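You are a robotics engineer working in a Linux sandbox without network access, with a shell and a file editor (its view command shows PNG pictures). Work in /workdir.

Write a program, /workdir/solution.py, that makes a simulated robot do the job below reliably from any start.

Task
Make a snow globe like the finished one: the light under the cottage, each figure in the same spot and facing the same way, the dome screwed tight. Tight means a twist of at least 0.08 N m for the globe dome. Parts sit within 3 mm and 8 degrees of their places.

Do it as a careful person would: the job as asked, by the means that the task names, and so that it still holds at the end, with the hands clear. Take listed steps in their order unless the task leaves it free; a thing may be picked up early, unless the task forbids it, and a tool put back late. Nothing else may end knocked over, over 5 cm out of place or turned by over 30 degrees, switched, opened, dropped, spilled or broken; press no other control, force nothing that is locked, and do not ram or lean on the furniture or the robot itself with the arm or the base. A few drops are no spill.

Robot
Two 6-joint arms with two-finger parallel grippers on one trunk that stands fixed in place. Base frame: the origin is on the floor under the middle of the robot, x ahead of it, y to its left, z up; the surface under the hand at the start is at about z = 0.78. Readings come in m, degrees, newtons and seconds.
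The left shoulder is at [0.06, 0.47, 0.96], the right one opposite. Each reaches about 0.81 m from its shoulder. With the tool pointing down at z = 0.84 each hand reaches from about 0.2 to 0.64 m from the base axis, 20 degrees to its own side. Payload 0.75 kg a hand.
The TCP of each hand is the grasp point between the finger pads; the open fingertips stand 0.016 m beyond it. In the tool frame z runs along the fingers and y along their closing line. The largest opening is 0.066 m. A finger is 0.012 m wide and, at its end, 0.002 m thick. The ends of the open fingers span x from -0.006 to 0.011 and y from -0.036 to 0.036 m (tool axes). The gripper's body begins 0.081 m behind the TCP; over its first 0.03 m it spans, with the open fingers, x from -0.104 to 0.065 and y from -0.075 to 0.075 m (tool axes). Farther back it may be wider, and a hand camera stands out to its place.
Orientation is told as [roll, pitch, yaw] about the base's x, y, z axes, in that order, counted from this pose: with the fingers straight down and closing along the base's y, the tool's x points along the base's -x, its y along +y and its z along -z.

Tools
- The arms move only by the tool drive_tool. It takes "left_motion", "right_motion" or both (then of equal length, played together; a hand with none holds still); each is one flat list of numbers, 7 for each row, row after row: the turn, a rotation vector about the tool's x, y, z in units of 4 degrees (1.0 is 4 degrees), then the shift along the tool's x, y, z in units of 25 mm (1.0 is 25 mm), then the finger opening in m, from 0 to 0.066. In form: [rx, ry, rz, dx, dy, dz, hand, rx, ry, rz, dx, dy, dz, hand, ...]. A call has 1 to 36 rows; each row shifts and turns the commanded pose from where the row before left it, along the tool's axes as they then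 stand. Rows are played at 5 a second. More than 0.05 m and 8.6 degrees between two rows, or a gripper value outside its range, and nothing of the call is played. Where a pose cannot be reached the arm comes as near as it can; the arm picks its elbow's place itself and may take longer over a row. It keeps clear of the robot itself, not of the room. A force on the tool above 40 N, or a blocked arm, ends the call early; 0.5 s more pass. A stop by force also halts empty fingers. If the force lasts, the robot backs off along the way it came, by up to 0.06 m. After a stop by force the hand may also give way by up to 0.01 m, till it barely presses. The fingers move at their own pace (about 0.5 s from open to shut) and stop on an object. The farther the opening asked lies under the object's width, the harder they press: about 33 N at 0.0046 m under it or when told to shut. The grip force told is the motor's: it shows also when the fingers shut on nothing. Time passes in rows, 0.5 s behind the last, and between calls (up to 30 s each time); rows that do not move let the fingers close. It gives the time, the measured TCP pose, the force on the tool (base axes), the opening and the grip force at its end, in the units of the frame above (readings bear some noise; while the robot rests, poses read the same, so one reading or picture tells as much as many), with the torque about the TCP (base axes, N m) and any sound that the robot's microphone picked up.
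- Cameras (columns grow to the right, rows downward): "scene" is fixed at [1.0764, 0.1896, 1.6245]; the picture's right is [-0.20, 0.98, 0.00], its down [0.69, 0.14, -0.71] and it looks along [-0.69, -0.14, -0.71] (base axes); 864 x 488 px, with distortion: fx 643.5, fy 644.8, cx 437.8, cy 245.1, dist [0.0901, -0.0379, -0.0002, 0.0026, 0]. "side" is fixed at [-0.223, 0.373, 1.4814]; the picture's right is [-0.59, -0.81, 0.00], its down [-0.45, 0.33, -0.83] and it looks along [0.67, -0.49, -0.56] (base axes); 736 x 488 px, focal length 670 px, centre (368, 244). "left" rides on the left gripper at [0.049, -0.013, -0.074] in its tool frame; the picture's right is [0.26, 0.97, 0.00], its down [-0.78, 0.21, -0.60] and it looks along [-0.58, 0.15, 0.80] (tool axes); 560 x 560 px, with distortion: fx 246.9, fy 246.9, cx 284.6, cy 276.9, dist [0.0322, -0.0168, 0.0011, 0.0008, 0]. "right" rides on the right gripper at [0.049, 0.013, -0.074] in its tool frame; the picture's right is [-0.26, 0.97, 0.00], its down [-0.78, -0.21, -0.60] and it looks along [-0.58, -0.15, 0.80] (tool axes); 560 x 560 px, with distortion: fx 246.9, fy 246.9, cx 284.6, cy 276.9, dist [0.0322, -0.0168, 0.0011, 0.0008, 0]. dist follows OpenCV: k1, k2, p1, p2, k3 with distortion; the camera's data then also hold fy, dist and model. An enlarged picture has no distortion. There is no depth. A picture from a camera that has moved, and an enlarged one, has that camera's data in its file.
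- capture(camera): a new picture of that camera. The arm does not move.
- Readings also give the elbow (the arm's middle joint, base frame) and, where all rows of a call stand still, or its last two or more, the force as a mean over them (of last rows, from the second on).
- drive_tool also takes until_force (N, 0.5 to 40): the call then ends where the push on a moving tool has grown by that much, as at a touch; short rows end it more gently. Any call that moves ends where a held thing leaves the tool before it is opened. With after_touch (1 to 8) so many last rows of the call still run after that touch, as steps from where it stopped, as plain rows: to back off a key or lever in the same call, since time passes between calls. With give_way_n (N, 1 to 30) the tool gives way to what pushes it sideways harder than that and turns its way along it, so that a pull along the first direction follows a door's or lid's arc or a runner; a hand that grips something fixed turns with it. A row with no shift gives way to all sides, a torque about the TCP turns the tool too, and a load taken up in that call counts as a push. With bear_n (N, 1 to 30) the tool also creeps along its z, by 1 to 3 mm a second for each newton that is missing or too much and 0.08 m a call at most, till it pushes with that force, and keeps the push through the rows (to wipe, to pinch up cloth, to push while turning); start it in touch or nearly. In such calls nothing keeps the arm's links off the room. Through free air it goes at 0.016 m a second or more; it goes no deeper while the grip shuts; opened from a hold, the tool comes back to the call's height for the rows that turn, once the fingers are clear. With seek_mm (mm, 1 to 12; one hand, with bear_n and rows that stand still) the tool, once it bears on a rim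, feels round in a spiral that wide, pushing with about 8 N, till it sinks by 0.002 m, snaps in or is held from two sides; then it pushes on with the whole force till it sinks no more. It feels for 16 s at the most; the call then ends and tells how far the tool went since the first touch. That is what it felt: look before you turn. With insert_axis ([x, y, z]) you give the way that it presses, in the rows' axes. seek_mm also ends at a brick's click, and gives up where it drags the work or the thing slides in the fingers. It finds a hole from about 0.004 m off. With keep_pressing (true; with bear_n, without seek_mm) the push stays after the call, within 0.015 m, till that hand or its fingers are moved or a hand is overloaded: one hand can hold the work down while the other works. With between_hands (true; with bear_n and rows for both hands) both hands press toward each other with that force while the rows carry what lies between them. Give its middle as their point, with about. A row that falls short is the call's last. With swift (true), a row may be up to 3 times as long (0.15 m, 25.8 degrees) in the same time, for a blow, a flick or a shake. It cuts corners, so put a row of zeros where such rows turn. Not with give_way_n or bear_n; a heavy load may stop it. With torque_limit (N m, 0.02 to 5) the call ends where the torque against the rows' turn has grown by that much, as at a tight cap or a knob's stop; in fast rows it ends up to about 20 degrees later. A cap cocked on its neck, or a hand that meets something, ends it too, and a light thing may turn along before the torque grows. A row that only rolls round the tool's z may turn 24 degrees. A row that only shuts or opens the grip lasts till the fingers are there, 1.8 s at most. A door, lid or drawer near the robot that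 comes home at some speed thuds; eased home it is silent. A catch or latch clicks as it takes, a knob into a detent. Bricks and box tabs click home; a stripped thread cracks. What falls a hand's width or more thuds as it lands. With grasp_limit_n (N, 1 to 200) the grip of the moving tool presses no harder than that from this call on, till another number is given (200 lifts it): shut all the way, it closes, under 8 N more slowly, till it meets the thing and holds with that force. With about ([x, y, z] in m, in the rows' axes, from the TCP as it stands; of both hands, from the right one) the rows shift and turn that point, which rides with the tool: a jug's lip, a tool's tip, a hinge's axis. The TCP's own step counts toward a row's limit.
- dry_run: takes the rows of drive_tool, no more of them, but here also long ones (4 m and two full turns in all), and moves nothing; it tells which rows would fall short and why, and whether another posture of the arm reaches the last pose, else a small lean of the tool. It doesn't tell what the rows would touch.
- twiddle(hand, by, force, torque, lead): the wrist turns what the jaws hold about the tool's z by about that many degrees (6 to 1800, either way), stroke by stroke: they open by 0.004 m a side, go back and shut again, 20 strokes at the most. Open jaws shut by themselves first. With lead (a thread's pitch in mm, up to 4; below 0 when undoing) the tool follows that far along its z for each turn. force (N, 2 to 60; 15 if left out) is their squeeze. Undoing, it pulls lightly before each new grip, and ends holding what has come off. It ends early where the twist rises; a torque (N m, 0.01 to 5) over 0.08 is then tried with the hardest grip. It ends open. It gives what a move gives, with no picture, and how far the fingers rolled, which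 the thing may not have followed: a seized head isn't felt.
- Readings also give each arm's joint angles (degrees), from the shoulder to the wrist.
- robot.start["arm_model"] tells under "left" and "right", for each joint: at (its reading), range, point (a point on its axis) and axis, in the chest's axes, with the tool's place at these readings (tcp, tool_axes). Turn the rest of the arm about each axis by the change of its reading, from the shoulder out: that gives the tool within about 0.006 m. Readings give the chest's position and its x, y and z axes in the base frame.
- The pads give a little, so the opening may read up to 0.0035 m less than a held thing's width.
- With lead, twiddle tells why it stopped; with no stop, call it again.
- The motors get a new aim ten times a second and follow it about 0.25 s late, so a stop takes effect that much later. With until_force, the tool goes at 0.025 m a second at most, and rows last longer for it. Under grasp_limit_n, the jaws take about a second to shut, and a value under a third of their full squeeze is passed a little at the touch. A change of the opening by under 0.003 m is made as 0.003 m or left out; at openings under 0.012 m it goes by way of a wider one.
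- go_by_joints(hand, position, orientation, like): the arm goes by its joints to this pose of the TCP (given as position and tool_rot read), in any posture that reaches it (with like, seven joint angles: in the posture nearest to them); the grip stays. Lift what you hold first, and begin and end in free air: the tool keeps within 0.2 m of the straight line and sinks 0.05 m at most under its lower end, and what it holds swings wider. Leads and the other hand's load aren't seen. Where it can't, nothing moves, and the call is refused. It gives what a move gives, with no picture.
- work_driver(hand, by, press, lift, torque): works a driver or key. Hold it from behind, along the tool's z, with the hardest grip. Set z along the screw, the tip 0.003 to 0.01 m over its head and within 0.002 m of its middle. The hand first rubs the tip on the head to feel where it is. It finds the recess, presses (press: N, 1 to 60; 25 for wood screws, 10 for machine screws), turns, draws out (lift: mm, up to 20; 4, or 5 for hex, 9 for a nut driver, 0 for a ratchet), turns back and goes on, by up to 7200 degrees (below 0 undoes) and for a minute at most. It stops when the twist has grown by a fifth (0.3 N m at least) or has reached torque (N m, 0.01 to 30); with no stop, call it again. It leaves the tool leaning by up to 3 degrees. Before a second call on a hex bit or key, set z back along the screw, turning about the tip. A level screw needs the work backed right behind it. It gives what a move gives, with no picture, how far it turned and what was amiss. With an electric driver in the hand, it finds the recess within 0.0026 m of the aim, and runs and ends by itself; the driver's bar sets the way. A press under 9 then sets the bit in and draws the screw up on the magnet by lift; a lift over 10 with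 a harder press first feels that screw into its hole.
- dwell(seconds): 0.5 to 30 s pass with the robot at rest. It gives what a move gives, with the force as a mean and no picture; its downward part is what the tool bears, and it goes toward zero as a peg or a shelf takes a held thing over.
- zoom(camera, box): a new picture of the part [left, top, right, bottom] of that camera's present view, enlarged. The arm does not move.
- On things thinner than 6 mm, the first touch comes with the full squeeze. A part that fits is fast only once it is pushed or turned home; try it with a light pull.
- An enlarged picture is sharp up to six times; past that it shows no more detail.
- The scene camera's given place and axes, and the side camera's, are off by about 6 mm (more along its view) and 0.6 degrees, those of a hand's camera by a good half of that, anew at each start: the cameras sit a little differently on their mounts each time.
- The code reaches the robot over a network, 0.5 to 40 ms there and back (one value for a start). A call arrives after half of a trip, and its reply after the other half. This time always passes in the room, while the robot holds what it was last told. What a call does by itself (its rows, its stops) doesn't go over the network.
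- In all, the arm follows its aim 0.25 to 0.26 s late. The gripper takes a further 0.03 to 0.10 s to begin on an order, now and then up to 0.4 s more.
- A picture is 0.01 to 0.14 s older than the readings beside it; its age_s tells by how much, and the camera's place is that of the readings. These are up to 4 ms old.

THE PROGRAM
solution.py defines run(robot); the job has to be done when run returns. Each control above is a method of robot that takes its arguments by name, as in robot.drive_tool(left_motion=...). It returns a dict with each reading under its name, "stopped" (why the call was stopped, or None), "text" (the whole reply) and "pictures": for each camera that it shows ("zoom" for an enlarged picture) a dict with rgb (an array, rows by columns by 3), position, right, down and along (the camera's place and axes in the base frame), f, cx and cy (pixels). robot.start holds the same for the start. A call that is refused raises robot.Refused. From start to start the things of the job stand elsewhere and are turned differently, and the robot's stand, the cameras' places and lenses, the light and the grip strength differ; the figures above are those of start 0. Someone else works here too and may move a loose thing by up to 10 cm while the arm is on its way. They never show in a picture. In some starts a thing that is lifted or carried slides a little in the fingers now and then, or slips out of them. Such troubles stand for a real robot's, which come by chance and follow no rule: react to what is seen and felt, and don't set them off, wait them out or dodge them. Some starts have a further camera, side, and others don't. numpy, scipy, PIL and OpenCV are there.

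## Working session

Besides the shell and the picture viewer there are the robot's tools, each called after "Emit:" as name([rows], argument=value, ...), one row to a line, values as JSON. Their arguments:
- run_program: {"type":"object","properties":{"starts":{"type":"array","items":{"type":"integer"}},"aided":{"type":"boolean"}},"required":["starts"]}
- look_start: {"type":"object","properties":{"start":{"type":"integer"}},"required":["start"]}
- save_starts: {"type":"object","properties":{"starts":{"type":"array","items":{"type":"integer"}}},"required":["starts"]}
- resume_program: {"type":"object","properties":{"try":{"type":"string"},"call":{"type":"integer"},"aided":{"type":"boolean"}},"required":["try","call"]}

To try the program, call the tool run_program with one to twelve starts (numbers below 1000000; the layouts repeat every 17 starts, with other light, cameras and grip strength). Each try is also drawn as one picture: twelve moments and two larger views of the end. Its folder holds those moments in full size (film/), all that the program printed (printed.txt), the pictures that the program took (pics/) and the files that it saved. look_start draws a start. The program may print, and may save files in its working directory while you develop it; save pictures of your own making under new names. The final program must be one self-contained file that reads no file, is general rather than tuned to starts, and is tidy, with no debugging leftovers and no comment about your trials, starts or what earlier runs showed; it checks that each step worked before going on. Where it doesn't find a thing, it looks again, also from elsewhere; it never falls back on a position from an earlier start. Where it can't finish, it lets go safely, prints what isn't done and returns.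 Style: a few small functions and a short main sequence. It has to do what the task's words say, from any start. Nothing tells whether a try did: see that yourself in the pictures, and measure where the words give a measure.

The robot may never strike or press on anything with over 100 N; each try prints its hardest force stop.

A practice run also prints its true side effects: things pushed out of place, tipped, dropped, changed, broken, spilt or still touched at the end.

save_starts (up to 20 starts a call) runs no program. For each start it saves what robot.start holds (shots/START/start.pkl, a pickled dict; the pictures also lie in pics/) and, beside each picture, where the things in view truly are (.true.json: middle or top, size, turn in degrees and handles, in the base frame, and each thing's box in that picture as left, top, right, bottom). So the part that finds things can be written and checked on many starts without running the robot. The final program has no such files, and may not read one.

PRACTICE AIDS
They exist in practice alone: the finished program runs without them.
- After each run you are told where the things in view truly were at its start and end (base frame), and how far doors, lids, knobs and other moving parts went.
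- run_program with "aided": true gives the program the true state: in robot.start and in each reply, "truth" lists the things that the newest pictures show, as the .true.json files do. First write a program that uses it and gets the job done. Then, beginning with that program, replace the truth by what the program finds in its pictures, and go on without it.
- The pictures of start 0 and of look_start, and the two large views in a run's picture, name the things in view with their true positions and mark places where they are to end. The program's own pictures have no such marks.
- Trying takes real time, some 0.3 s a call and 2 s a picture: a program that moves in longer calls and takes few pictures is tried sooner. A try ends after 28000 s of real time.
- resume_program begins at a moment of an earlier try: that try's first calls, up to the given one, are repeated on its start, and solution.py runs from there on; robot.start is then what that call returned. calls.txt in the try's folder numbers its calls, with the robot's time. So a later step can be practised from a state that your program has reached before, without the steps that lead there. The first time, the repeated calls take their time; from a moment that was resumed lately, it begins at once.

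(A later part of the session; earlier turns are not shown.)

```bash
cd /workdir; cat src/f_bench.py
```

```text
# ---------------------------------------------------------------- what is where

PARKED = {"left": np.array([10.0, -105, 105, 0, 75, 0]), "right": np.array([-15.0, -105, 105, 0, 75, 0])}


class Bench:
    """The two arms, and the shapes and poses of the things on the table."""

    def __init__(self, robot):
        self.robot = robot
        self.arms = [Arm(robot, side) for side in PARKED]
        self.scene = View(robot.start["pictures"]["scene"])
        self.shapes, self.things, self.done = dict(SHAPES), {}, []
        self.failed = collections.defaultdict(list)     # for each part, the moves that went wrong
        self.doubted = collections.defaultdict(list)    # for each thing, the poses in which it was thought to be, in vain

    def look(self, points, margin):
        """A picture from the scene camera, enlarged round the points."""
        return View(enlarged(self.robot, "scene", self.scene, points, margin))

    def seat(self, name):
        return self.things["plinth"] @ pose(np.array(SEATS[name]) * MM)

    def covered(self):
        """Whether the dome lies on the plinth."""
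        return {"dome", "plinth"} <= set(self.things) and norm((self.things["dome"] - self.seat("dome"))[:3, 3]) < 20 * MM

    def lose(self, name, why):
        self.doubted[name].append(self.things.pop(name))
        raise Trouble(f"the {name} {why}")

    def figures(self):
        """The parts that have been seated on the plinth, the dome aside."""
        return [name for name in self.done if name in SEATS and name != "dome"]

    def count(self, done):
        """Take note of the steps that are done. The seated figures belong to the plinth's shape from then on."""
        self.done = done
        pieces = [(colour, np.add(corners, SEATS[name])) for name in self.figures() for colour, corners in SHAPES[name].pieces]
        self.shapes["plinth"] = Shape(*SHAPES["plinth"].pieces, *pieces, spacing=1.5)
        self.things = {name: T for name, T in self.things.items() if name not in self.figures()}

    def room(self, without=None):
        things = {name: T for name, T in self.things.items() if name != without}
        domed = {"dome": 0, "sample": 25 * MM}
        return Room([(self.shapes[name], T) for name, T in things.items()]
                    + [(GLASS, T @ pose(domed[name] * Z)) for name, T in things.items() if name in domed], things.get("board"))

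    def screens(self, name, T, eye):
        """The other things that may hide some of a thing at pose T from the eye."""
        ray, near = place(T, self.shapes[name].middle) - eye, []
        for other, U in self.things.items():
            to_other = place(U, self.shapes[other].middle) - eye
            aside = to_other - ray * np.clip(to_other @ ray / (ray @ ray), 0, 1)
            if other != name and norm(aside) < self.shapes[name].radius + self.shapes[other].radius:
                near.append((self.shapes[other], U))
        return near

    def park(self):
        for arm in self.arms:
            if abs(arm.joints - PARKED[arm.side]).max() > 8:
                travel(arm, self.room(), forward(arm.shoulder, PARKED[arm.side]))


# ---------------------------------------------------------------- searching the table

AREA = np.dstack(np.broadcast_arrays(*np.ogrid[0.17:0.69:0.002, -0.66:0.42:0.002], TABLE))
BOARD_HOLES = np.array([(0, 35), (0, -35), (55, -35), (-55, 35)]) * MM


def patch(name):
    """The points of a thing that bear its telling colour."""
    shape, colour = SHAPES[name], KINDS[name].colour
    return shape.points[(shape.colours == colour) & (shape.points[:, 2] > 0.1 * (colour == "gold"))]


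def blobs(view, name):
    """The points at which the thing's telling colour stands out, the strongest first."""
    spots, sigma = AREA + Z * patch(name)[:, 2].mean(), 0.7 * patch(name).std(0).mean() / (2 * MM)
    tint = view.sample(view.tint(KINDS[name].colour), spots)
    near, wide = (cv2.GaussianBlur(tint, (0, 0), s) for s in (sigma, 3 * sigma))
    heat = near[..., 0] * norm(near - wide, axis=2).clip(max=1)
    peaks = (heat == cv2.dilate(heat, np.ones((9, 9)))) & (heat > 0.02)
    return spots[peaks][np.argsort(-heat[peaks])]


def ray_at(eye, point, z):
    return eye + (point - eye) * (z - eye[2]) / (point[..., 2:] - eye[2])


def settle(bench, name, T, eye):
    """Slide a thing along the line of sight onto what bears it."""
    corners = place(T, SHAPES[name].corners)
    foot = np.r_[corners[corners[:, 2] < corners[:, 2].min() + 2 * MM, :2].mean(0), corners[:, 2].min()]
    pegged = name not in RIMS and T[2, 2] > 0.9
    for base, rise, bears in (("plinth", 31.5 if name == "dome" else 36, lambda p: norm(p) < 48 * MM or "dome" in bench.done),
                              ("board", 6, lambda p: pegged and norm(BOARD_HOLES - p, axis=1).min() < 4.5 * MM),
                              ("board", 16, lambda p: (abs(p) < [0.083, 0.061]).all())):
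        there = ray_at(eye, foot, TABLE + rise * MM)
        if name in SEATS and base in bench.things and bears(place(inv(bench.things[base]), there)[:2]):
            return pose(there - foot) @ T
    return pose(ray_at(eye, foot, TABLE) - foot) @ T


def in_line(name, poses, eye, spot):
    """The poses, moved over the table until the thing's telling colour is in line with the spot."""
    marks = np.array(poses)[:, :3] @ np.r_[patch(name).mean(0), 1]
    return [pose(ray_at(eye, spot, mark[2]) - mark) @ T for T, mark in zip(poses, marks)]


def unexplained(bench, eye, spots):
    """Those of the spots whose colour does not come from a thing that is known already."""
    for name, T in bench.things.items():
        hides = lambda shape, U: shape.hides(place(inv(U), eye), place(inv(U), ray_at(eye, spots, spots[:, 2:] - 15 * MM)))
        hidden = hides(SHAPES[name], T) & (name != "board")
        if name == "sample":
            hidden |= hides(GLASS, raised(T, 25 * MM))
        if name == "plinth":
            hidden &= norm(ray_at(eye, spots, TABLE + 36 * MM) - T[:3, 3], axis=1) > 0.06
            for part in bench.figures():
                hidden |= hides(SHAPES[part], bench.seat(part))
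        spots = spots[~hidden]
    return spots


def taken(bench, name, T):
    """Whether another thing is known to stand just where this one would."""
    return any(norm((T - U)[:2, 3]) < 0.4 * min(SHAPES[name].radius, SHAPES[other].radius) and abs(T - U)[2, 3] < 20 * MM
               for other, U in bench.things.items() if other != "board")


def apart(name, T, U):
    return norm((T - U)[:3] @ np.r_[SHAPES[name].middle, 1])


def examine(bench, name, view, poses, reach):
    """The share of a thing that is seen at its best fit near these poses, and that fit."""
    shape, grain = bench.shapes[name], KINDS[name].grain
    colours, T = match(view, shape, poses, grid(reach, 0.7 * grain), grain)
    T = settle(bench, name, T, view.eye)
    others = bench.screens(name, T, view.eye)
    T, share = refine(view, shape, T, (15, 15, 15, 0.5, 0.5, 6), 1.4 * grain, others)
    in_view = view.shows(shape.outline(T, view.eye, others)[0]).sum() / len(shape.outline(T, view.eye)[0])
    share = share * min(1.6 * in_view, 1) * min(colours / 0.35, 1) + 0.04 * (T[2, 2] > 0.9)
    T = settle(bench, name, T, view.eye)
    doubts = sum(apart(name, T, U) < 10 * MM for U in bench.doubted[name])
    return 0 if taken(bench, name, T) else share * 0.82 ** doubts, T


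def stances(name):
    """The poses in which a thing may stand, and those in which it may lie."""
    return ([resting(name, np.zeros(2), TABLE, yaw=yaw) for yaw in KINDS[name].yaws],
            [resting(name, np.zeros(2), TABLE, way, yaw) for way in KINDS[name].lying for yaw in range(0, 360, 10)])


def suspects(bench, name, view):
    """The few places in a wide view where a thing may be, the likeliest first."""
    shape, reach = bench.shapes[name], 1.2 * patch(name).std(0).max() + 8 * MM
    step, fits, places = max(1.4 * KINDS[name].grain, reach / 10), [], []
    view.tints.clear()
    spots = unexplained(bench, view.eye, blobs(view, name))[:6 if name in ("plinth", "board") else 30]
    for poses in filter(None, stances(name)):
        rough = [match(view, shape, in_line(name, poses[::2], view.eye, spot), grid(reach, step), step) for spot in spots]
        fits += [examine(bench, name, view, [spun(name, T, a) for a in (0, -5, 5, -10, 10)], 1.5 * step)
                 for _, T in sorted(rough, key=first)[-6:]]
        if any(share > 0.55 for share, _ in fits):
            break
    for share, T in sorted(fits, key=first, reverse=True):
        if share > 0.2 and all(apart(name, T, U) > shape.radius / 4 for U in places):
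            places.append(T)
    return places[:4]


def find(bench, name, view, look):
    """Search a wide view for a thing, and take the place that enlarged pictures bear out best."""
    shape, best, found = bench.shapes[name], 0, None
    reach = max(4 * KINDS[name].grain, shape.radius / 4)
    for T in suspects(bench, name, view):
        close, spot = look(place(T, shape.corners), reach + 14 * MM), place(T, patch(name).mean(0))
        groups = [in_line(name, poses[k:k + 6], view.eye, spot) for poses in stances(name) for k in range(0, len(poses), 6)]
        share, T = max((examine(bench, name, close, group, reach) for group in [[T], *groups]), key=first)
        if share > max(best, KINDS[name].least + 0.08 * (T[2, 2] < 0.9)):
            best, found = share, faced(name, close, T)
        if best > KINDS[name].least + 0.25:
            break
    return found


def viewpoints(bench):
    """Wide views of the table, each with its way to enlarge: the scene camera's, then the hands' from several places."""
    zoom = lambda points, margin: enlarged(bench.robot, "scene", bench.scene, points, margin)
    tiles = [tile[::5, ::5].reshape(-1, 3) for strip in np.array_split(AREA, 2) for tile in np.array_split(strip, 3, 1)]
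    pictures = [zoom(np.vstack(tiles), 1.0)] + [zoom(tile, 30 * MM) for tile in tiles]
    yield pasted(pictures, bench.scene.size, 2.2), bench.look
    for arm, ys in zip(bench.arms, [(0.2, 0.05), (-0.15, -0.35)]):
        for y in ys if not arm.load else ():
            spot = np.array([0.36, y, 1.03])
            travel(arm, bench.room(), tool_pose(spot, heading(spot - arm.shoulder), 30))
            yield arm.look(spot[None], 1.0), arm.look
        bench.park()


def survey(bench):
    """Bring the places of all things up to date. Once the dome is on, it stands for the whole globe."""
    bench.park()
    view = View(bench.robot.capture(camera="scene")["pictures"]["scene"])
    loose = ["dome"] if "dome" in bench.done else [name for name in KINDS if name not in bench.done]
    wanted = [name for name in loose if name not in (arm.load for arm in bench.arms) and not still_there(bench, name, view)]
    before = {name: bench.things.pop(name) for name in wanted if name in bench.things}
    for view, look in viewpoints(bench) if wanted else ():
        for name in wanted:
            T = None if name in bench.things else find(bench, name, view, look)
            if T is not None:
                moved = name not in before or apart(name, T, before[name]) > 4 * MM
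                bench.things[name] = T if moved else before[name]
        if all(name in bench.things for name in wanted):
            break
    if "dome" in bench.done and "dome" in bench.things:
        bench.things.setdefault("plinth", pose(TABLE * Z))[:2, 3] = bench.things["dome"][:2, 3]


def still_there(bench, name, view):
    """Whether a thing is seen where it was last; a plinth is judged by the dome if that covers it."""
    if name not in bench.things:
        return False
    if name == "plinth" and bench.covered():
        name = "dome"
    T, grain = bench.things[name], 1.4 * KINDS[name].grain
    return match(view, bench.shapes[name], [T], grid(4 * MM, MM), grain, bench.screens(name, T, view.eye))[0] > 0.36


def astray(bench, look, screens=()):
    """The seated figures that an enlarged picture does not show in their places, though it should."""
    shape, T = bench.shapes["plinth"], bench.things["plinth"]
    view, yaws = look(place(T, shape.corners), 15 * MM), range(0, 360, 5) if "dome" in bench.done else range(-8, 9, 4)
    T = pose([*T[:2, 3], TABLE]) @ turn(Z, heading(T[:, 0]))
    screens, missed = [*screens, *bench.screens("plinth", T, view.eye)], set()
    T = match(view, shape, [T @ turn(Z, yaw) for yaw in yaws], grid(12 * MM, 1.5 * MM), 2 * MM, screens)[1]
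    T = refine(view, shape, T, (15, 15, 15, 0.5, 0.5, 6), 2.5 * MM, screens)[0]
    seats = {name: T @ pose(np.array(SEATS[name]) * MM) for name in bench.figures()}
    for name, seat in seats.items():
        part, others = SHAPES[name], [*screens, (SHAPES["plinth"], T), *((SHAPES[n], U) for n, U in seats.items() if n != name)]
        in_view = view.shows(part.outline(seat, view.eye, others)[0]).sum() / len(part.outline(seat, view.eye)[0])
        if in_view > 0.3 and refine(view, part, seat, (0.5, 0.5, 0.5, 0.7, 0.7, 2), MM, others)[1] < 0.24:
            missed.add(name)
    return missed
```

```bash
cd /workdir; cat src/g_skills.py
```

```text
# ---------------------------------------------------------------- close looks

def sight(bench, arm, name, reach, spread=(5, 5, 2, 0.8, 0.8, 4), nudges=np.zeros((1, 6))):
    """Fit a resting thing in the hand's camera, and bring the arm's reckoning into line with it."""
    shape, grain, T = bench.shapes[name], KINDS[name].grain, bench.things[name]
    view = arm.look(place(T, shape.corners), reach + 4 * MM)
    others, fits = arm.screens() + bench.screens(name, T, view.eye), []
    for nudge in nudges:
        poses = [spun(name, nudged(T, nudge), a) for a in ((0, -4, 4, -8, 8) if reach > 10 * MM else [0])]
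        found = match(view, shape, poses, grid(reach, min(grain, reach / 4)), grain, others)[1]
        fits.append(refine(view, shape, found, spread, 1.4 * grain, others))
    found, share = max(fits, key=lambda fit: support(view, shape, fit[0], others))
    through_glass = name == "plinth" and (arm.load == "dome" or bench.covered())
    if share < (0.17 if through_glass else 0.25):
        if reach < 20 * MM:
            return sight(bench, arm, name, 20 * MM, spread)
        bench.lose(name, "is not where it was")
    if arm.load:
        check_hold(arm, (shape, found))
    camera, found = inv(arm.tool) @ view.frame, faced(name, view, found)
    if name in ("plinth", "board") and share > 0.45 and arm.load != "dome":     # the dome may tip the plinth
        found = arm.calibrate(found)
    slip = (T - found)[:3, 3] * [1, 1, 0]
    if norm(slip) < 15 * MM or not arm.ready:
        arm.shoulder += slip
        found = pose(slip) @ found
    bench.things[name] = found
    view.frame = arm.tool @ camera
    if T[:3, 0] @ found[:3, 0] < 0:
        raise Trouble(f"the {name} faces the other way")
    return view


def likeliest(view, shape, expected, starts, spread, others, pivot=None):
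    """The best of the fits from these poses, with a liking for those that lie near the expected one."""
    fits = [refine(view, shape, T, spread, 1.5 * MM, others, pivot) for T in starts]
    moved = lambda T: norm(place(T, shape.corners) - place(expected, shape.corners), axis=1).max()
    return max(fits, key=lambda fit: support(view, shape, fit[0], others) * max(1 - 30 * moved(fit[0]), 0.85))


def check_hold(arm, *nearby):
    """Fit the held part anew, in the tool's frame, as it may have slid or turned between the pads."""
    shape, T, pad, spread = SHAPES[arm.load], arm.held, pose(np.array([3, 0, 11]) * MM), (2, 2, 2, 3, 3, 3)
    view = arm.look(place(arm.tool @ T, shape.corners), 14 * MM)
    others = [(fingers(arm.gap), pose())] + [(other, inv(arm.tool) @ U) for other, U in nearby]
    view.frame = inv(arm.tool) @ view.frame
    if arm.load == "deer" and arm.gap < 12 * MM:        # its flat sides lie against the pads
        T, spread = nudged(T, np.r_[0, 0, 0, np.cross(T[:3, 1], Y) / T[1, 1]]), (2, 2, 2, 0.05, 3, 0.05)
    swung = lambda swings: np.array([pad @ turn(swing, 1) @ inv(pad) @ T for swing in swings])
    slid = [match(view, shape, poses, grid(10 * MM, MM, X, Z), MM, others)[1]
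            for poses in np.split(swung(box([0], range(-16, 17, 4), [0])), 3)]
    ray = unit(place(T, shape.middle) - view.eye)
    starts = [pose(d * MM * ray) @ U for U in (T, *slid) for d in (0, -3, 3)]
    if arm.load == "dome":                              # a slight swing takes its ring a long way
        starts += list(swung(grid(3.6, 1.2)))
    found, share = likeliest(view, shape, T, starts, spread, others, pad[:3, 3])
    if share < 0.15:
        raise Trouble(f"the {arm.load} is not seen between the fingers")
    arm.held = found


def check_seat(bench, arm, name):
    """See whether a part sits in its place; if so, count it in and lift the hand away."""
    expected = lambda: raised(bench.seat(name), THREAD * (name == "dome"))
    bench.things[name] = expected()
    view, seat = sight(bench, arm, "plinth", 6 * MM), expected()
    others = arm.screens() + [(bench.shapes["plinth"], bench.things["plinth"])]
    starts = [raised(seat, height * MM) for height in (0, 2, 4, 8)]
    T, share = likeliest(view, SHAPES[name], seat, starts, (0.5, 0.5, 0.5, 0.7, 0.7, 2), others)
    bench.things[name] = faced(name, view, T)
    off = inv(seat) @ bench.things[name]
    straight = angle(off[:3, 2], Z) < 5 and (name in ROUND or angle(off[:3, 0], X) < 6)
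    if share < 0.22:
        del bench.things[name]
    elif straight and max(norm(off[:2, 3]), off[2, 3]) < 2.4 * MM:
        bench.count(bench.done + [name])
        arm.glide(raised(arm.tool, RISE - 20 * MM))
    return name in bench.done


def dome_is_on(bench, move):
    """Whether the dome lies on its thread already, where it cannot be lifted without the plinth."""
    if norm((move.start - bench.seat("dome"))[:2, 3]) > 15 * MM:
        return False
    move.arm.opening = WIDEST
    travel(move.arm, bench.room(), raised(move.start @ move.grasp, 30 * MM))
    sight(bench, move.arm, "plinth", 25 * MM)
    return check_seat(bench, move.arm, "dome")


def prepare(bench, arm):
    """Calibrate an arm's camera and joints over a big, flat thing."""
    name = "board" if "board" in bench.things and (arm.side == "left" or "dome" in bench.done) else "plinth"
    centre = place(bench.things[name], SHAPES[name].middle)
    tools = np.array([tool_pose(centre, heading(centre - arm.shoulder), lean) @ pose([0.01, 0, -distance])
                      for distance in (0.15, 0.18, 0.22) for lean in range(12, 50, 4)])
    cost = strain(arm, bench.room(), tools, WIDEST, [0]) + 0.1 * np.arange(len(tools))
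    travel(arm, bench.room(), tools[cost.argmin()])
    arm.find_fingers()
    arm.doubt = DOUBT.copy()
    slants = box([0], [0], (-0.008, 0.008))[:, None] @ np.eye(3, 6) + grid(0.06, 0.06) @ np.eye(3, 6, 3)
    sight(bench, arm, name, 50 * MM, (15, 15, 15, 5, 5, 5), slants.reshape(-1, 6))
    sight(bench, arm, name, 8 * MM, (5, 5, 5, 2, 2, 4))
    arm.ready = True


def inspect(bench):
    """See that the seated figures are still in their places. One that two cameras miss there counts as loose again."""
    arm, missed = bench.arms[1], astray(bench, bench.look) if bench.figures() else set()
    if missed:
        prepare(bench, arm)
        missed &= astray(bench, arm.look, arm.screens())
    if missed:
        bench.count([step for step in bench.done if step not in missed])
        raise Trouble("out of place again: " + ", ".join(sorted(missed)))


# ---------------------------------------------------------------- moving parts

SQUEEZE = 30


def hover(bench, arm, T):
    travel(arm, bench.room(), raised(T, RISE + 20 * MM * (arm.load == "dome")))


def find_window(bench, move):
    """Look at the cottage from one side after another until a long wall shows which way it faces."""
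    for yaw in (0, 55, -55, 90, -90):
        tool = spun("cottage", bench.things["cottage"], yaw) @ move.grasp
        if np.isfinite(strain(move.arm, bench.room(), tool[None], WIDEST, [1])[0]):
            hover(bench, move.arm, tool)
            view = sight(bench, move.arm, "cottage", 22 * MM)
            if facing(view, bench.things["cottage"]) is not None:
                return


def pick(bench, name, move):
    """Take a part with the planned grasp and lift it."""
    arm = move.arm
    target = lambda height: raised(bench.things[name], height) @ move.grasp
    bench.things[name] = move.start
    arm.opening = min(move.width + 30 * MM, WIDEST)
    if name == "cottage":
        find_window(bench, move)
    hover(bench, arm, target(0))
    sight(bench, arm, name, 22 * MM)
    arm.opening = move.width + PLAY
    arm.glide(target(RISE))
    arm.alight(target(15 * MM), 2 * MM, tries=2)
    sight(bench, arm, name, 4 * MM)
    arm.alight(target(0), MM, tries=4, hop=5 * MM)
    arm.grip(0, grasp_limit_n=SQUEEZE)
    T = bench.things.pop(name)
    if not -5 * MM < arm.gap - move.width < 3 * MM:
        raise Trouble(f"the fingers did not close on the {name}")
    arm.load, arm.held = name, inv(arm.tool) @ T
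    arm.glide(raised(arm.tool, 14 * MM), pace=0.08)
    arm.glide(raised(arm.tool, RISE - 14 * MM), pace=0.3)


def let_go(arm, by=PLAY + MM):
    """Open the fingers a little and lift them clear."""
    arm.relax()
    arm.load = None
    arm.grip(arm.gap + by)
    arm.glide(raised(arm.tool, 20 * MM), pace=0.2)


def set_down(bench, arm, goal):
    """Stand or lay the held part on the table."""
    target = lambda height: raised(goal, height) @ inv(arm.held)
    hover(bench, arm, target(0))
    arm.alight(target(14 * MM), 2 * MM, tries=2)
    check_hold(arm)
    arm.alight(target(6 * MM), 2 * MM, tries=1)
    arm.glide(target(-5 * MM), pace=0.05)
    bench.things[arm.load] = goal
    let_go(arm)
    arm.glide(raised(arm.tool, RISE - 20 * MM))


def peck(bench, arm, target):
    """Bring the held part down on its place, again and again until it goes in."""
    rim, floor = RIMS.get(arm.load, 9.5) * MM, THREAD * (arm.load == "dome")
    off = lambda held=None: (arm.tool @ (arm.held if held is None else held) - bench.seat(arm.load))[:3, 3]
    drift, room, upright = np.zeros(3), bench.room(), arm.held[:3, 2]
    for count in range(14):
        unpushed = arm.held
        if room.clearance(*arm_balls(arm, target(0)[None], arm.gap), 0)[0] < -6 or angle(unpushed[:3, 2], upright) > 20:
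            raise Trouble(f"the {arm.load} has turned too far between the fingers")
        aside = turn(Z, 137 * count)[:3, 0] * max(count - 3, 0) ** 0.5 * 0.5 * MM
        arm.alight(pose(aside - drift) @ target(rim + 3 * MM), 0.8 * MM, tries=5, hop=4 * MM)
        arm.glide(raised(arm.tool, rim - 7 * MM - off()[2]), pace=0.08)
        sight(bench, arm, "plinth", 4 * MM)
        drift[:2] += 0.25 * (off() - aside)[:2].clip(-2 * MM, 2 * MM)
        if norm(off()[:2]) < 1.5 * MM or off()[2] < rim - 2 * MM:
            arm.glide(raised(arm.tool, floor - 5 * MM - off()[2]), pace=0.08)
            sight(bench, arm, "plinth", 4 * MM)
            deep_enough = floor + (rim - floor) * min(0.5 + 0.1 * count, 0.75)
            if max(off()[2], off(unpushed)[2]) < deep_enough and norm(off()[:2]) < 3 * MM + floor:
                return
        arm.alight(raised(arm.tool, rim + 6 * MM - off()[2]), 2 * MM, tries=1)
        sight(bench, arm, "plinth", 4 * MM)
    raise Trouble(f"the {arm.load} does not go into its place")


def straighten(bench, arm):
    """Bring the dome's knob over the plinth's middle: let go while cocked, the dome may snap upright and upset the figures."""
    for _ in range(4):
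        seat = bench.seat("dome")
        aside = seat[:3, :2] @ place(inv(seat) @ arm.tool @ arm.held, 130 * MM * Z)[:2]
        if norm(aside) < 2.5 * MM:
            return
        arm.nudge(-unit(aside) * min(norm(aside), 4 * MM) - 0.5 * MM * Z)
        sight(bench, arm, "plinth", 4 * MM)


def insert(bench, arm, goal):
    """Put the held part into its place on the plinth."""
    name, spin = arm.load, inv(bench.seat(arm.load)) @ goal
    target = lambda height: raised(bench.seat(name), height) @ spin @ inv(arm.held)
    hover(bench, arm, target(0))
    sight(bench, arm, "plinth", 25 * MM)
    for height in (90, 45, RIMS.get(name, 9.5) + 6)[name != "dome":]:
        arm.alight(target(height * MM), 1.5 * MM, tries=2)
        sight(bench, arm, "plinth", 4 * MM)
    peck(bench, arm, target)
    if name == "dome":
        straighten(bench, arm)
    if name == "light":
        let_go(arm, 5 * MM)                             # opened wider, the tips would jam in the cottage's recess
    else:
        let_go(arm)
    arm.grip(arm.opening + 20 * MM * (name in RIMS))
    if not check_seat(bench, arm, name):
        raise Trouble(f"the {name} does not sit in its place")


def recover(bench, arm):
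    """After trouble, get the hand clear, with what it holds if that is still there."""
    if arm.load is None or arm.gap < 3 * MM or "left the tool" in (arm.reply["stopped"] or ""):
        arm.load = None
        arm.grip(arm.opening or arm.gap + PLAY)
    arm.glide(raised(arm.tool, np.clip(TABLE + 0.26 - arm.tool[2, 3], 0, RISE)), pace=0.3)


# ---------------------------------------------------------------- screwing the dome

TWIST_STEP, PRESS = 12, 16 * MM      # degrees between two readings of the twist; how far below the dome the hand aims


def stroke(bench):
    """The arm, the grasp on the dome's knob and the range of yaws that give the longest turn."""
    room, foot, options = bench.room("dome"), bench.things["dome"][:3, 3], []
    for arm, lean in itertools.product(bench.arms, (0, 4, 8, 12, 18, 24, 32)):
        grasp = grasp_pose(0, 127, 0, lean, across=0)
        yaws = heading(foot - arm.shoulder) + np.arange(150, -151, -TWIST_STEP)
        tools = np.array([pose(foot) @ turn(Z, yaw) @ grasp for yaw in yaws])
        yaws = yaws[np.isfinite(strain(arm, room, tools, 42 * MM, (0, 0.2)))]
        yaws = max(np.split(yaws, np.flatnonzero(np.diff(yaws) < -1.5 * TWIST_STEP) + 1), key=len)
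        if len(yaws) > 3:
            options.append((min(len(yaws), 12) - lean / 2 + len(yaws) / 100, arm, grasp, yaws))
    if not options:
        raise Trouble("neither hand can turn the dome")
    return max(options, key=first)[1:]


def twist(arm, poses, twists):
    """Turn the dome through the poses, pressing on it so that the plinth stays put.
    Ends early, with True, where the twist has risen well beyond the thread's friction."""
    arm.grip(0, grasp_limit_n=SQUEEZE)
    if abs(arm.gap - 25 * MM) > 4 * MM:
        raise Trouble("the fingers did not close on the dome's knob")
    path = inverse(arm.shoulder, poses)[0]
    path += arm.press(PRESS) - path[0]
    for step in zip(path, path[1:]):
        arm.follow(step)
        twists.append(-arm.tool[:3, 2] @ arm.reply[arm.side + "_torque"] / -arm.tool[2, 2])
        rise = np.array(twists[-4:]) - max(np.median([0.07] * 9 + twists), 0.07)
        if rise[-1] > 0.24 or (len(rise) == 4 and rise.min() > 0.1):
            return True
    return False


def screw(bench):
    """Turn the dome in strokes until two in a row find it tight, and see that it has gone all the way down."""
    arm, grasp, yaws = stroke(bench)
    if not arm.ready:
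        prepare(bench, arm)
    target = lambda yaw, above=0: pose(bench.things["dome"][:3, 3] + above * Z) @ turn(Z, yaw) @ grasp
    twists, tight = [], 0
    try:
        arm.opening = 50 * MM
        travel(arm, bench.room(), target(yaws[0], 30 * MM))
        sight(bench, arm, "dome", 25 * MM)
        while tight < 2 and len(twists) * TWIST_STEP < 900:
            arm.alight(target(yaws[0]), 1.2 * MM, tries=3)
            sight(bench, arm, "dome", 5 * MM)
            arm.alight(target(yaws[0]), 1.2 * MM, tries=2)
            poses = np.array([target(yaw, PITCH * (yaw - yaws[0]) / 360) for yaw in yaws])
            tight = tight + 1 if twist(arm, poses, twists) else 0
            arm.relax()
            arm.grip(50 * MM)
            here = heading((arm.tool @ inv(grasp) @ turn(Z, -yaws.mean()))[:, 0]) + yaws.mean()
            arm.glide(*[target(yaw, 2 * MM) for yaw in yaws[::-1] if yaw > here - TWIST_STEP], pace=1)
            sight(bench, arm, "dome", 12 * MM)
    finally:
        recover(bench, arm)
    if tight < 2 or (bench.things["dome"] - bench.seat("dome"))[2, 3] > 4 * MM:
        raise Trouble("the dome is not screwed down tight")
    bench.done.append("screwing")
```

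```bash
cd /workdir; cat src/h_main.py src/d_arm.py src/c_kin.py
```

```text
# ---------------------------------------------------------------- the job

STEPS = ["light", "cottage", "deer", "small fir", "lantern", "tall fir", "dome", "screwing"]


def bring(bench, name):
    """Pick a part up and take it to its place, or one step nearer to it. An arm that is not ready is only calibrated."""
    move = plan(bench.arms, bench.room(name), name, bench.things[name], bench.seat(name), bench.failed[name])
    if move is None:
        bench.lose(name, "cannot be brought to its place by either hand")
    spin = inv(bench.seat(name)) @ move.goal
    try:
        if not move.arm.ready:
            prepare(bench, move.arm)
        elif name != "dome" or not dome_is_on(bench, move):
            pick(bench, name, move)
            if move.final:
                insert(bench, move.arm, bench.seat(name) @ spin)
            else:
                set_down(bench, move.arm, move.goal)
    except Trouble:
        bench.failed[name].append(move)
        move.arm.ready = False
        recover(bench, move.arm)
        raise


def unload(bench, arm, retry):
    """Get rid of a part that is still held after trouble: into its place if that is to be tried again, else onto the table."""
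    room = bench.room()
    seat = easiest(arm, room, [bench.seat(arm.load)]) if retry and "plinth" in bench.things else None
    spot = easiest(arm, room, relays(room, arm.load)) if seat is None else None
    try:
        if seat is not None:
            insert(bench, arm, seat)
        elif spot is not None:
            set_down(bench, arm, spot)
    except Trouble:
        recover(bench, arm)
        raise


def advance(bench, step, attempt):
    """Look how things stand, and do what comes next for this step."""
    survey(bench)
    holder = next((arm for arm in bench.arms if arm.load), None)
    name = "dome" if step == "screwing" else step
    if holder:
        unload(bench, holder, attempt % 3 > 0)
    elif name not in bench.things or "plinth" not in bench.things:
        raise Trouble(f"the {name} or the plinth is nowhere to be seen")
    elif step == "screwing":
        screw(bench)
    else:
        inspect(bench)
        bring(bench, name)


def finish(bench):
    """Put down what is still held, take the hands away, and look whether the figures stand as they should."""
    for arm in bench.arms:
        if arm.load:
            unload(bench, arm, False)
    survey(bench)
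    bench.park()
    if "plinth" in bench.things and bench.figures():
        missed = astray(bench, bench.look)
        bench.count([step for step in bench.done if step not in missed])


def run(robot):
    bench, attempts = Bench(robot), collections.Counter()
    to_do = lambda: [step for step in STEPS if step not in bench.done]
    while to_do() and attempts[to_do()[0]] < 24:
        step = to_do()[0]
        try:
            advance(bench, step, attempts[step])
        except Trouble as trouble:
            print("Trying again:", trouble)
        attempts[step] += 1
    try:
        finish(bench)
    except Trouble as trouble:
        print(trouble)
    print("Not done: " + ", ".join(to_do()) if to_do() else "The snow globe is finished.")


# ---------------------------------------------------------------- one arm

class Trouble(Exception):
    """A step did not work out."""


LAG = np.array([[-0.12, -1.6, -0.7, -0.25, -0.4, -0.2],     # command minus reading of a joint that turns down
                [0.12, 0.6, 0.45, 0.2, 0.25, 0.2]])          # and of one that turns up, in degrees
DOUBT = np.diag([1.0, 0.7, 0.7, 2.5, 2.0, 1.5]) ** 2        # how far the joints' readings may be off
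GIVE = np.array([1, 1, 1, 3, 3, 3])                         # how soft the joints are, one against another


class Arm:
    """Steers one arm by its joints, making up for their friction and for the errors of their readings."""

    def __init__(self, robot, side):
        self.robot, self.side = robot, side
        chest = pose(robot.start["chest position"], np.transpose(robot.start["chest axes"]))
        self.base = place(chest, np.array(robot.start["arm_model"][side]["point"][1]))
        self.shoulder = self.base.copy()                        # where it is in the scene camera's reckoning
        self.offsets, self.doubt = np.zeros(6), DOUBT.copy()    # true minus read joint angles, and their covariance
        self.camera_shift = np.zeros(3)                         # true minus given place, in tool axes
        self.way = np.zeros(6, int)
        self.trim = np.zeros(3)                                 # how far beyond a pose it has to aim
        self.opening = WIDEST
        self.load, self.held = None, None                       # the part in the fingers and its pose in the tool's frame
        self.ready = False
        self.note(robot.start)
        self.aim = self.read.copy()
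        self.lens = View(robot.start["pictures"][side])
        self.mount = inv(self.tool) @ self.lens.frame

    def note(self, reply):
        R = Rotation.from_euler("xyz", reply[self.side + "_tool_rot"], degrees=True).as_matrix()
        self.read = inverse(self.base, pose(reply[self.side + "_position"], R) @ DOWN)[0]
        self.gap = reply[self.side + "_grip_width"]
        self.reply = reply

    @property
    def joints(self):
        return self.read + self.offsets

    @property
    def tool(self):
        return forward(self.shoulder, self.joints)

    def solve(self, T):
        """The joint angles for a pose, which is drawn in toward the shoulder if it lies too far off."""
        wrist = T[:3, 3] - HAND * T[:3, 2] - self.shoulder
        share = np.sqrt(max(SPAN ** 2 - wrist[2] ** 2, 0.01)) / norm(wrist[:2])
        return inverse(self.shoulder, pose(wrist * [1, 1, 0] * min(share - 1, 0)) @ T)[0]

    def screens(self):
        """What the hand hides from its camera."""
        return [(fingers(self.gap), self.tool)] + ([(SHAPES[self.load], self.tool @ self.held)] if self.load else [])

    def play(self, aims, pace=1.0, **options):
        """Lead the command through these joint angles; a stop by the robot raises Trouble."""
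        rows = []
        for aim in aims:
            line = [forward(self.shoulder, q) for q in np.linspace(self.aim, aim, 9)]
            steps = np.array([step_to(a, b) for a, b in zip(line, line[1:])])
            count = 8 * max(norm(steps[:, :3], axis=1).max() / 0.04, norm(steps[:, 3:], axis=1).max() / 0.14) / pace
            line = [forward(self.shoulder, q) for q in np.linspace(self.aim, aim, int(count) + 2)]
            for step in (inv(a) @ b for a, b in zip(line, line[1:])):
                rows.append([*np.degrees(rotvec(step)) / 4, *step[:3, 3] / 0.025, self.opening])
            self.aim = np.array(aim)
        for k in range(0, len(rows), 36):
            motion = {self.side + "_motion": np.ravel(rows[k:k + 36]).tolist()}
            self.note(self.robot.drive_tool(**motion, **options))
            if self.reply["stopped"] or "out of reach" in self.reply["text"]:
                self.aim = self.read.copy()
                raise Trouble(f"the {self.side} arm was stopped: {self.reply['stopped'] or 'out of reach'}")

    def follow(self, path, pace=1.0):
        """Go from the first of these true joint angles through the rest, taking up each joint's friction before it turns."""
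        aims, here = [], path[0] - self.offsets
        for there in np.clip(path[1:], LIMITS[0] - 4, LIMITS[1] + 4) - self.offsets:
            self.way = np.where(abs(there - here) > 0.03, there > here, self.way).astype(int)
            lag = LAG[self.way, range(6)]
            if abs(here + lag - (aims or [self.aim])[-1]).max() > 0.2:
                aims.append(here + lag)
            aims.append(there + lag)
            here = there
        self.play(aims + aims[-1:], pace)

    def glide(self, *stops, pace=0.4):
        """Go through these poses in straight lines."""
        start = pose(self.trim) @ self.tool
        path = [self.solve(start)]
        for T in stops:
            T = pose(self.trim) @ T
            step = step_to(start, T)
            shares = np.linspace(0, 1, int(norm(step[:3]) / 0.02) + 2)[1:]
            path += [self.solve(nudged(start, s * step)) for s in shares]
            start = T
        self.follow(path, pace)

    def alight(self, T, within, tries=5, hop=6 * MM):
        """Come down to a pose in free air, again and again until the tool, or its load's foot, rests near enough to it."""
        for _ in range(tries):
            self.glide(raised(T, hop), T, pace=0.15)
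            miss = ((T - self.tool) @ (self.held if self.load else pose()))[:3, 3]
            self.trim = (self.trim + 0.6 * miss).clip(-7 * MM, np.array([7, 7, 14]) * MM)
            if norm(miss * [1, 1, 0.45]) < within:
                return

    def press(self, depth):
        """Push straight down on what the tool rests on, as if to go this much deeper. Gives the joint angles aimed at."""
        here = self.solve(pose(self.trim) @ self.tool)
        lever = np.array([(self.tool - forward(self.shoulder, self.joints + e))[2, 3] for e in 0.1 * np.eye(6)]) / 0.1
        there = here + depth * GIVE * lever / (GIVE @ lever ** 2)
        self.follow([here, there], pace=0.2)
        return there

    def nudge(self, shift):
        """Shift the command a little, keeping up whatever push it has."""
        self.play([self.solve(pose(shift) @ forward(self.shoulder, self.aim))] * 2, pace=0.05)

    def grip(self, opening, **options):
        self.opening = float(np.clip(opening, 0, WIDEST))
        self.play([self.aim] * 3, **options)

    def relax(self):
        """Stop pushing in any direction."""
        self.play([self.read + LAG.mean(0)])

    def look(self, points, margin):
        """A picture from the hand's camera, enlarged round the points."""
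        camera = self.tool @ pose(self.camera_shift)
        self.lens.frame = camera @ self.mount
        view = View(enlarged(self.robot, self.side, self.lens, points, margin))
        view.frame = camera @ inv(forward(self.base, self.read)) @ view.frame
        return view

    def find_fingers(self):
        """Learn where the camera truly sits from how it sees the fingers."""
        shots, fits = [], []
        for opening in (0.042, 0.054, WIDEST):
            self.grip(opening)
            view = self.look(self.tool[None, :3, 3], 0.055)
            view.frame = inv(self.tool) @ view.frame
            shots.append((view, fingers(self.gap, 1)))
        spread, (right, down, along) = (4, 4, 4, 0.3, 0.3, 0.3), view.frame[:3, :3].T
        for shot, distance in itertools.product(shots, np.arange(-15, 16, 2.5) * MM):
            T = match(*shot, [pose(distance * along)], grid(12 * MM, MM, right, down), MM)[1]
            fits.append(refine(*shot, T, spread, 2 * MM)[0])
        best = max(fits, key=lambda T: sum(support(*shot, T) for shot in shots))
        self.camera_shift -= np.median([refine(*shot, best, spread, MM)[0][:3, 3] for shot in shots], 0)

    def calibrate(self, T):
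        """Learn the joints' offsets from a thing, seen at pose T, that truly stands level on the table."""
        own = inv(self.tool) @ T
        miss = lambda q: (forward(self.shoulder, q) @ own)[[0, 1, 2], [2, 2, 3]] - [0, 0, TABLE]
        H = np.array([miss(self.joints + 0.1 * e) - miss(self.joints) for e in np.eye(6)]).T / 0.1
        self.doubt += 0.1 ** 2 * np.eye(6)
        gain = self.doubt @ H.T @ inv(H @ self.doubt @ H.T + np.diag([0.005, 0.005, 0.5 * MM]) ** 2)
        self.offsets -= gain @ miss(self.joints)
        self.doubt -= gain @ H @ self.doubt
        return self.tool @ own


# ---------------------------------------------------------------- arm kinematics

UPPER, FOREARM, HAND, WIDEST = 0.3059, 0.3, 0.2, 0.066
LIMITS = np.array([[-170, -170, 26, -130, 12, -168], [170, -11, 150, 130, 122, 168]])      # well inside the joints' ranges
SPAN = 0.5945                      # the wrist's distance from the shoulder with the elbow a little past its limit
DOWN = np.diag([-1.0, 1, -1, 1])
ALONG_HAND = pose(R=[[0, 0, 1], [0, 1, 0], [-1, 0, 0]])


def forward(shoulder, q):
    """The tool's pose for the angles (degrees) of waist, upper arm, elbow, forearm roll, wrist and hand roll."""
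    return (pose(shoulder) @ turn(Z, q[0]) @ turn(Y, q[1]) @ pose(X * UPPER) @ turn(Y, q[2]) @ pose(X * FOREARM)
            @ turn(X, q[3]) @ turn(Y, q[4]) @ turn(X, q[5]) @ pose(X * HAND) @ ALONG_HAND)


def inverse(shoulder, T):
    """The joint angles for one or many tool poses, and the wrist's distance from the shoulder."""
    wrist = T[..., :3, 3] - HAND * T[..., :3, 2] - shoulder
    span = norm(wrist, axis=-1)
    waist = np.arctan2(wrist[..., 1], wrist[..., 0])
    elbow = np.arccos(((span ** 2 - UPPER ** 2 - FOREARM ** 2) / (2 * UPPER * FOREARM)).clip(-1, 1))
    upper = -np.arcsin(wrist[..., 2] / span) - np.arctan2(FOREARM * np.sin(elbow), UPPER + FOREARM * np.cos(elbow))
    fore = Rotation.from_euler("ZY", np.stack([waist, upper + elbow], -1)).as_matrix()
    W = np.swapaxes(fore, -1, -2) @ T[..., :3, :3] @ ALONG_HAND[:3, :3].T
    q = [waist, upper, elbow, np.arctan2(W[..., 1, 0], -W[..., 2, 0]), np.arccos(W[..., 0, 0].clip(-1, 1)),
         np.arctan2(W[..., 0, 1], W[..., 0, 2])]
    return np.degrees(np.stack(q, -1)), span


def tool_pose(position, yaw, lean=0.0):
    """Fingers down, turned by yaw and leaning forward (away from the camera's side) by lean."""
    return pose(position) @ turn(Z, yaw) @ turn(Y, -lean) @ DOWN
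```

```bash
cd /workdir; cat src/e_plan.py; cat dev/full.py | tail -150 | head -5; ls dev; ls runs | tail
```

```text
# ---------------------------------------------------------------- planning

RISE, PLAY = 85 * MM, 12 * MM      # how high the hand hovers over its work, and how much wider than a part it opens
RELAY = 6.0                        # what setting a part down on the way costs
ROUND = ("light", "tall fir", "small fir", "lantern", "dome")
GLASS = Shape(*[("glass", lathe((r, 0), (r, z), sides=18)) for r, z in ((61, 92), (52, 108), (38, 122))], spacing=99)
BODY = np.array([[x, y, -98, 19] for x in np.linspace(-88, 52, 6) for y in np.linspace(-58, 58, 5)]
                + [[0, 0, z, 42] for z in (-140, -170, -200)] + [[49, 0, -80, 20]]) * MM


class Room:
    """The things as a height map that tells how much free space there is beside any point."""

    def __init__(self, bodies, board):
        self.board = board
        self.big_things = [place(T, shape.corners) for shape, T in bodies if shape.radius > 50 * MM]
        prisms = [place(T, np.array(corners) * MM) for shape, T in bodies for _, corners in shape.pieces]
        height = np.full((900, 450), TABLE, np.float32)
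        for corners in sorted(prisms, key=lambda c: c[:, 2].max()):
            cv2.fillConvexPoly(height, cv2.convexHull(self.cells(corners)), round(corners[:, 2].max(), 3))
        self.levels = np.unique(height)
        self.gaps = np.array([np.uint8(2 * cv2.distanceTransform(np.uint8(height < level), cv2.DIST_L2, 3).clip(0, 125))
                              for level in [*self.levels, 9]])

    @staticmethod
    def cells(points):
        return np.round((points[..., :2] + [0, 0.9]) / (2 * MM)).clip(0, [449, 899]).astype(np.int32)

    def clearance(self, centres, radii, headroom):
        """The least gap (mm) beside any ball of each set of balls."""
        cell = self.cells(centres)
        level = np.searchsorted(self.levels, centres[..., 2] - radii - headroom)
        return (self.gaps[level, cell[..., 1], cell[..., 0]] - radii / MM).min(-1)


def arm_balls(arm, tools, gap, load=np.zeros((0, 3))):
    """Balls that cover fingers, hand, forearm and load at each of the tool's poses."""
    balls = [*BODY, *np.c_[load, np.zeros(len(load))]]
    for z in (16, 13, 9, 4, -2, -9, -17, -25, -40, -55, -70):
        a, b, c, d = (np.interp(-z, -FINGER[:, 0], column) for column in FINGER[:, 1:].T)
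        r = (d - c) / 2
        balls += [np.array([x, side * (gap / MM / 2 + c + r), min(z, 16 - r), r]) * MM
                  for x in np.linspace(a + r, b - r, 3) for side in (-1, 1)]
    balls = np.array(balls)
    waist, upper = np.radians(inverse(arm.shoulder, tools)[0][:, :2].T)
    elbow = arm.shoulder + UPPER * np.c_[np.cos(waist) * np.cos(upper), np.sin(waist) * np.cos(upper), -np.sin(upper)]
    wrist = tools[:, :3, 3] - HAND * tools[:, :3, 2]
    forearm = np.linspace(elbow, wrist, 7, axis=1)
    hand = balls[:, :3] @ tools[:, :3, :3].transpose(0, 2, 1) + tools[:, None, :3, 3]
    return np.concatenate([hand, forearm], 1), np.r_[balls[:, 3], [35 * MM] * 7]


def strain(arm, room, tools, gap, heights=(0, 1, 0.5, 0.25, 0.1)):
    """How awkward each tool pose is, with the way straight up from it; infinite where it cannot be had."""
    cost = np.zeros(len(tools))
    for height in heights:
        k = np.flatnonzero(np.isfinite(cost))
        poses = raised(tools[k], height * RISE)
        q = inverse(arm.shoulder, poses)[0] if len(k) else np.zeros((0, 6))
        slack = np.minimum(q - LIMITS[0], LIMITS[1] - q).min(1)
        cost[k[slack <= 0]] = np.inf
        k, poses, elbow, slack = (column[slack > 0] for column in (k, poses, q[:, 2], slack))
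        if len(k) == 0:
            break
        free = room.clearance(*arm_balls(arm, poses, gap), 0.5 * MM)
        awkward = 8 / (slack + 2) + ((52 - elbow).clip(0) / 9) ** 2 + 12 / free.clip(1)
        cost[k] = np.maximum(cost[k], np.where(free > 1.5, awkward, np.inf))
    return cost


def effort(arm, room, parts, tools, gap):
    """What it costs to work on a part at each pair of poses: by the hand's lean, the arm's strain and the camera's view."""
    lean = np.degrees(np.arctan2(-tools[:, 2, 0], -tools[:, 2, 2]))
    cost = np.where((abs(tools[:, 2, 1]) < 0.25) & (abs(lean) < 72), ((lean - 10) / 28) ** 2 + ((lean - 10) / 36) ** 4, np.inf)
    k = np.isfinite(cost)
    sightline = np.linspace((parts[k] + tools[k])[:, :3, 3] / 2, (tools[k] @ arm.mount)[:, :3, 3], 12, axis=1)
    cost[k] += strain(arm, room, tools[k], gap) + (3 - room.clearance(sightline, 0, 0)).clip(0) * 2
    return cost


def travel(arm, room, goal):
    """Swing the arm to the pose `goal`, no higher than it takes to pass over everything."""
    load = place(arm.held, SHAPES[arm.load].corners[::3]) if arm.load else np.zeros((0, 3))
    ends = [arm.joints, arm.solve(goal)]
    for height in np.arange(min(arm.tool[2, 3], goal[2, 3]), 1.2, 0.015):
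        over = [arm.solve(raised(T, max(height - T[2, 3], 0))) for T in (arm.tool, goal)]
        over = [(q + (end - q + 180) // 360 * 360).clip(LIMITS[0] - 4, LIMITS[1] + 4) for q, end in zip(over, ends)]
        tools = np.array([forward(arm.shoulder, q) for q in np.linspace(*over, 40)])
        if room.clearance(*arm_balls(arm, tools, max(arm.gap, arm.opening), load), 10 * MM).min() > 15:
            break
    arm.follow([ends[0], *np.repeat(over, 2, axis=0), ends[1]], pace=0.6 if arm.load else 1.0)
    arm.aim += 0.4 * (arm.read + LAG[arm.way, range(6)] - arm.aim)      # the reckoning of the command drifts otherwise


GRIPS = {  # the closing line's direction, the width across it, the pads' x and z (mm), the least lean, and how poor a hold it is
    "light": [(0, 16, 0, 13, 0, 0)],
    "cottage": [(90, 38, 0, 22, 0, 0), (0, 31, 0, 22, 0, 2), (90, 36, 0, 11, 0, 4)],
    "tall fir": [(0, 25.8, 0, 20, 0, 0), (0, 21.1, 0, 38.7, 0, 8)],
    "small fir": [(0, 21.8, 0, 20, 0, 0), (0, 17.9, 0, 31.3, 0, 8)],
    "lantern": [(0, 14, 0, 17, 0, 0)],
    "deer": [(0, 8, -1, 23, 0, 0), (0, 8, -1, 30, 0, 2), (90, 21, -1, 25, 60, 4)],
    "dome": [(0, 26.2, 0, 129, 0, 0)]}
Move = collections.namedtuple("Move", "arm grasp width start goal final")


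def grasp_pose(x, z, yaw, lean, beyond=5, across=3):
    """The tool's pose in a part's frame, with the finger tips reaching `beyond` mm past the point (x, 0, z)."""
    return tool_pose(np.array([x, 0, z]) * MM, yaw, lean) @ pose(np.array([-across, 0, beyond - 16]) * MM)


def grasps(name):
    """All the ways to hold a part: the tool's poses in its frame, the widths held, and how poor a hold each is."""
    flips = [0] if name in ROUND else [0, 180]
    rows = [(grasp_pose(x, z, yaw + flip, lean, beyond), width * MM, poorness + 2.0 * (beyond < 5))
            for yaw, width, x, z, least, poorness in GRIPS[name]
            for flip, lean, beyond in itertools.product(flips, range(-180, 180, 10), (5, 1.5)) if abs(lean) >= least]
    return [np.array(column) for column in zip(*rows)]


def spins(name):
    """The turns about its own axis that make no difference to a part."""
    return np.array([turn(Z, a) for a in (range(0, 360, 15) if name in ROUND else [0])])


def access(arm, room, name, rests):
    """For each resting pose and each grasp: the least cost, and which of the part's spins gives it."""
    holds, widths, _ = grasps(name)
    parts = (np.array(rests)[:, None] @ spins(name)).reshape(-1, 4, 4)
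    costs = (effort(arm, room, parts, parts @ hold, width + PLAY).reshape(len(rests), -1) for hold, width in zip(holds, widths))
    least, which = zip(*[(np.float32(cost.min(1)), np.uint8(cost.argmin(1))) for cost in costs])
    return np.transpose(least), np.transpose(which)


def relays(room, name, spacing=40 * MM):
    """Poses in which a part may be set down among the other things, or on the board, to be taken again in another way."""
    (near, right, _), (far, left, _) = np.percentile(np.vstack(room.big_things), [0, 100], axis=0)
    spots = list(box(np.arange(near + 0.02, far - 0.01, spacing), np.arange(right + 0.1, left + 0.1, spacing), [TABLE]))
    if room.board is not None and name != "dome":
        spots += list(place(room.board, box((-55, -27, 0, 27, 55), [0], [16]) * MM))
    ways = [(lying, yaw) for lying in [(0, 0), *KINDS[name].lying]
            for yaw in ([0] if name in ROUND and lying == (0, 0) else range(0, 360, 45))]
    rests = []
    for way in ways:
        span = norm(place(resting(name, np.zeros(2), 0, *way), SHAPES[name].corners)[:, :2], axis=1).max() / MM
        rests += [resting(name, spot[:2], spot[2], *way) for spot in spots if room.clearance(spot[None], 0, -2 * MM) > span + 15]
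    return rests


def easiest(arm, room, goals):
    """Of these poses for the held part, the one that the arm brings it to most easily, or None."""
    goals = (np.reshape(goals, (-1, 1, 4, 4)) @ spins(arm.load)).reshape(-1, 4, 4)
    cost = effort(arm, room, goals, goals @ inv(arm.held), arm.gap + PLAY)
    return goals[cost.argmin()] if np.isfinite(cost).any() else None


def plan(arms, room, name, start, seat, failed):
    """The first move of the easiest way that takes a part to its seat, by way of the table if need be; None if there is none.
    Grasps like those of the moves that have failed count as harder."""
    holds, widths, poorness = grasps(name)
    rests = [start, raised(seat, 5 * MM if name == "light" else 0)]
    for spacing, enough in (None, RELAY + 2), (40 * MM, np.inf), (17 * MM, np.inf):
        rests[2:] = relays(room, name, spacing) if spacing else []
        costs, which = (np.array(a) for a in zip(*[access(arm, room, name, rests) for arm in arms]))
        for move in failed:
            costs[arms.index(move.arm)] += 1.5 * ((holds * move.grasp)[:, :3, :3].sum((1, 2)) > 2.9)
        to_go = np.where(np.arange(len(rests)) == 1, 0, np.inf)
        for _ in range(4):
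            onward = costs + poorness + to_go[:, None]
            to_go[2:] = (costs + onward.min(1, keepdims=True)).min((0, 2))[2:] + RELAY
        total = costs[:, 0] + onward.min(1)
        if total.min() < enough:
            break
    if not np.isfinite(total.min()):
        return None
    a, g = np.unravel_index(total.argmin(), total.shape)
    n = onward[a, :, g].argmin()
    taken_at, left_at = spins(name)[which[a, [0, n], g]]
    return Move(arms[a], holds[g], widths[g], start @ taken_at, (seat if n == 1 else rests[n]) @ left_at, n == 1)
import sys
sys.path.insert(0,'/workdir/dev')
import harness
run=harness.run
__pycache__
brief.sh
build.py
cam0.py
cock.py
col.pkl
collect.py
core.py
core_old.py
data.py
dv.py
ed.py
emu.py
ex.py
full.py
harness.py
hd.py
judge.py
kin.pkl
last.sh
lib0.py
m1.png
m2.jpg
m2.png
m3.png
mont.py
pecks.sh
plot.py
probe.py
res.sh
scenes.py
shapes0.py
sol_048.py
sol_055.py
sol_068.py
sol_073.py
sol_aided.py
sv.py
t1.py
t10.py
t11.py
t12.py
t13.py
t14.py
t15.py
t16.py
t17.py
t18.py
t19.py
t2.py
t20.py
t21.py
t22.py
t23.py
t24.py
t25.py
t25b.py
t26.py
t27.py
t28.py
t29.py
t3.py
t30.py
t31.py
t31b.py
t31c.py
t32.py
t32b.py
t33.py
t34.py
t35.py
t36.py
t37.py
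t38.py
t39.py
t4.py
t40.py
t41.py
t42.py
t43.py
t44.py
t45.py
t46.py
t47.py
t48.py
t49.py
t5.py
t50.py
t51.py
t52.py
t53.py
t54.py
t55.py
t6.py
t60.py
t61.py
t7.py
t8.py
t9.py
trip.pkl
truth.txt
undo.py
v.png
x1.py
x2.py
068_start309
068_start310
069_start310
070_start310
071_start310
072_start310
073_start311
073_start312
073_start313
073_start314
```

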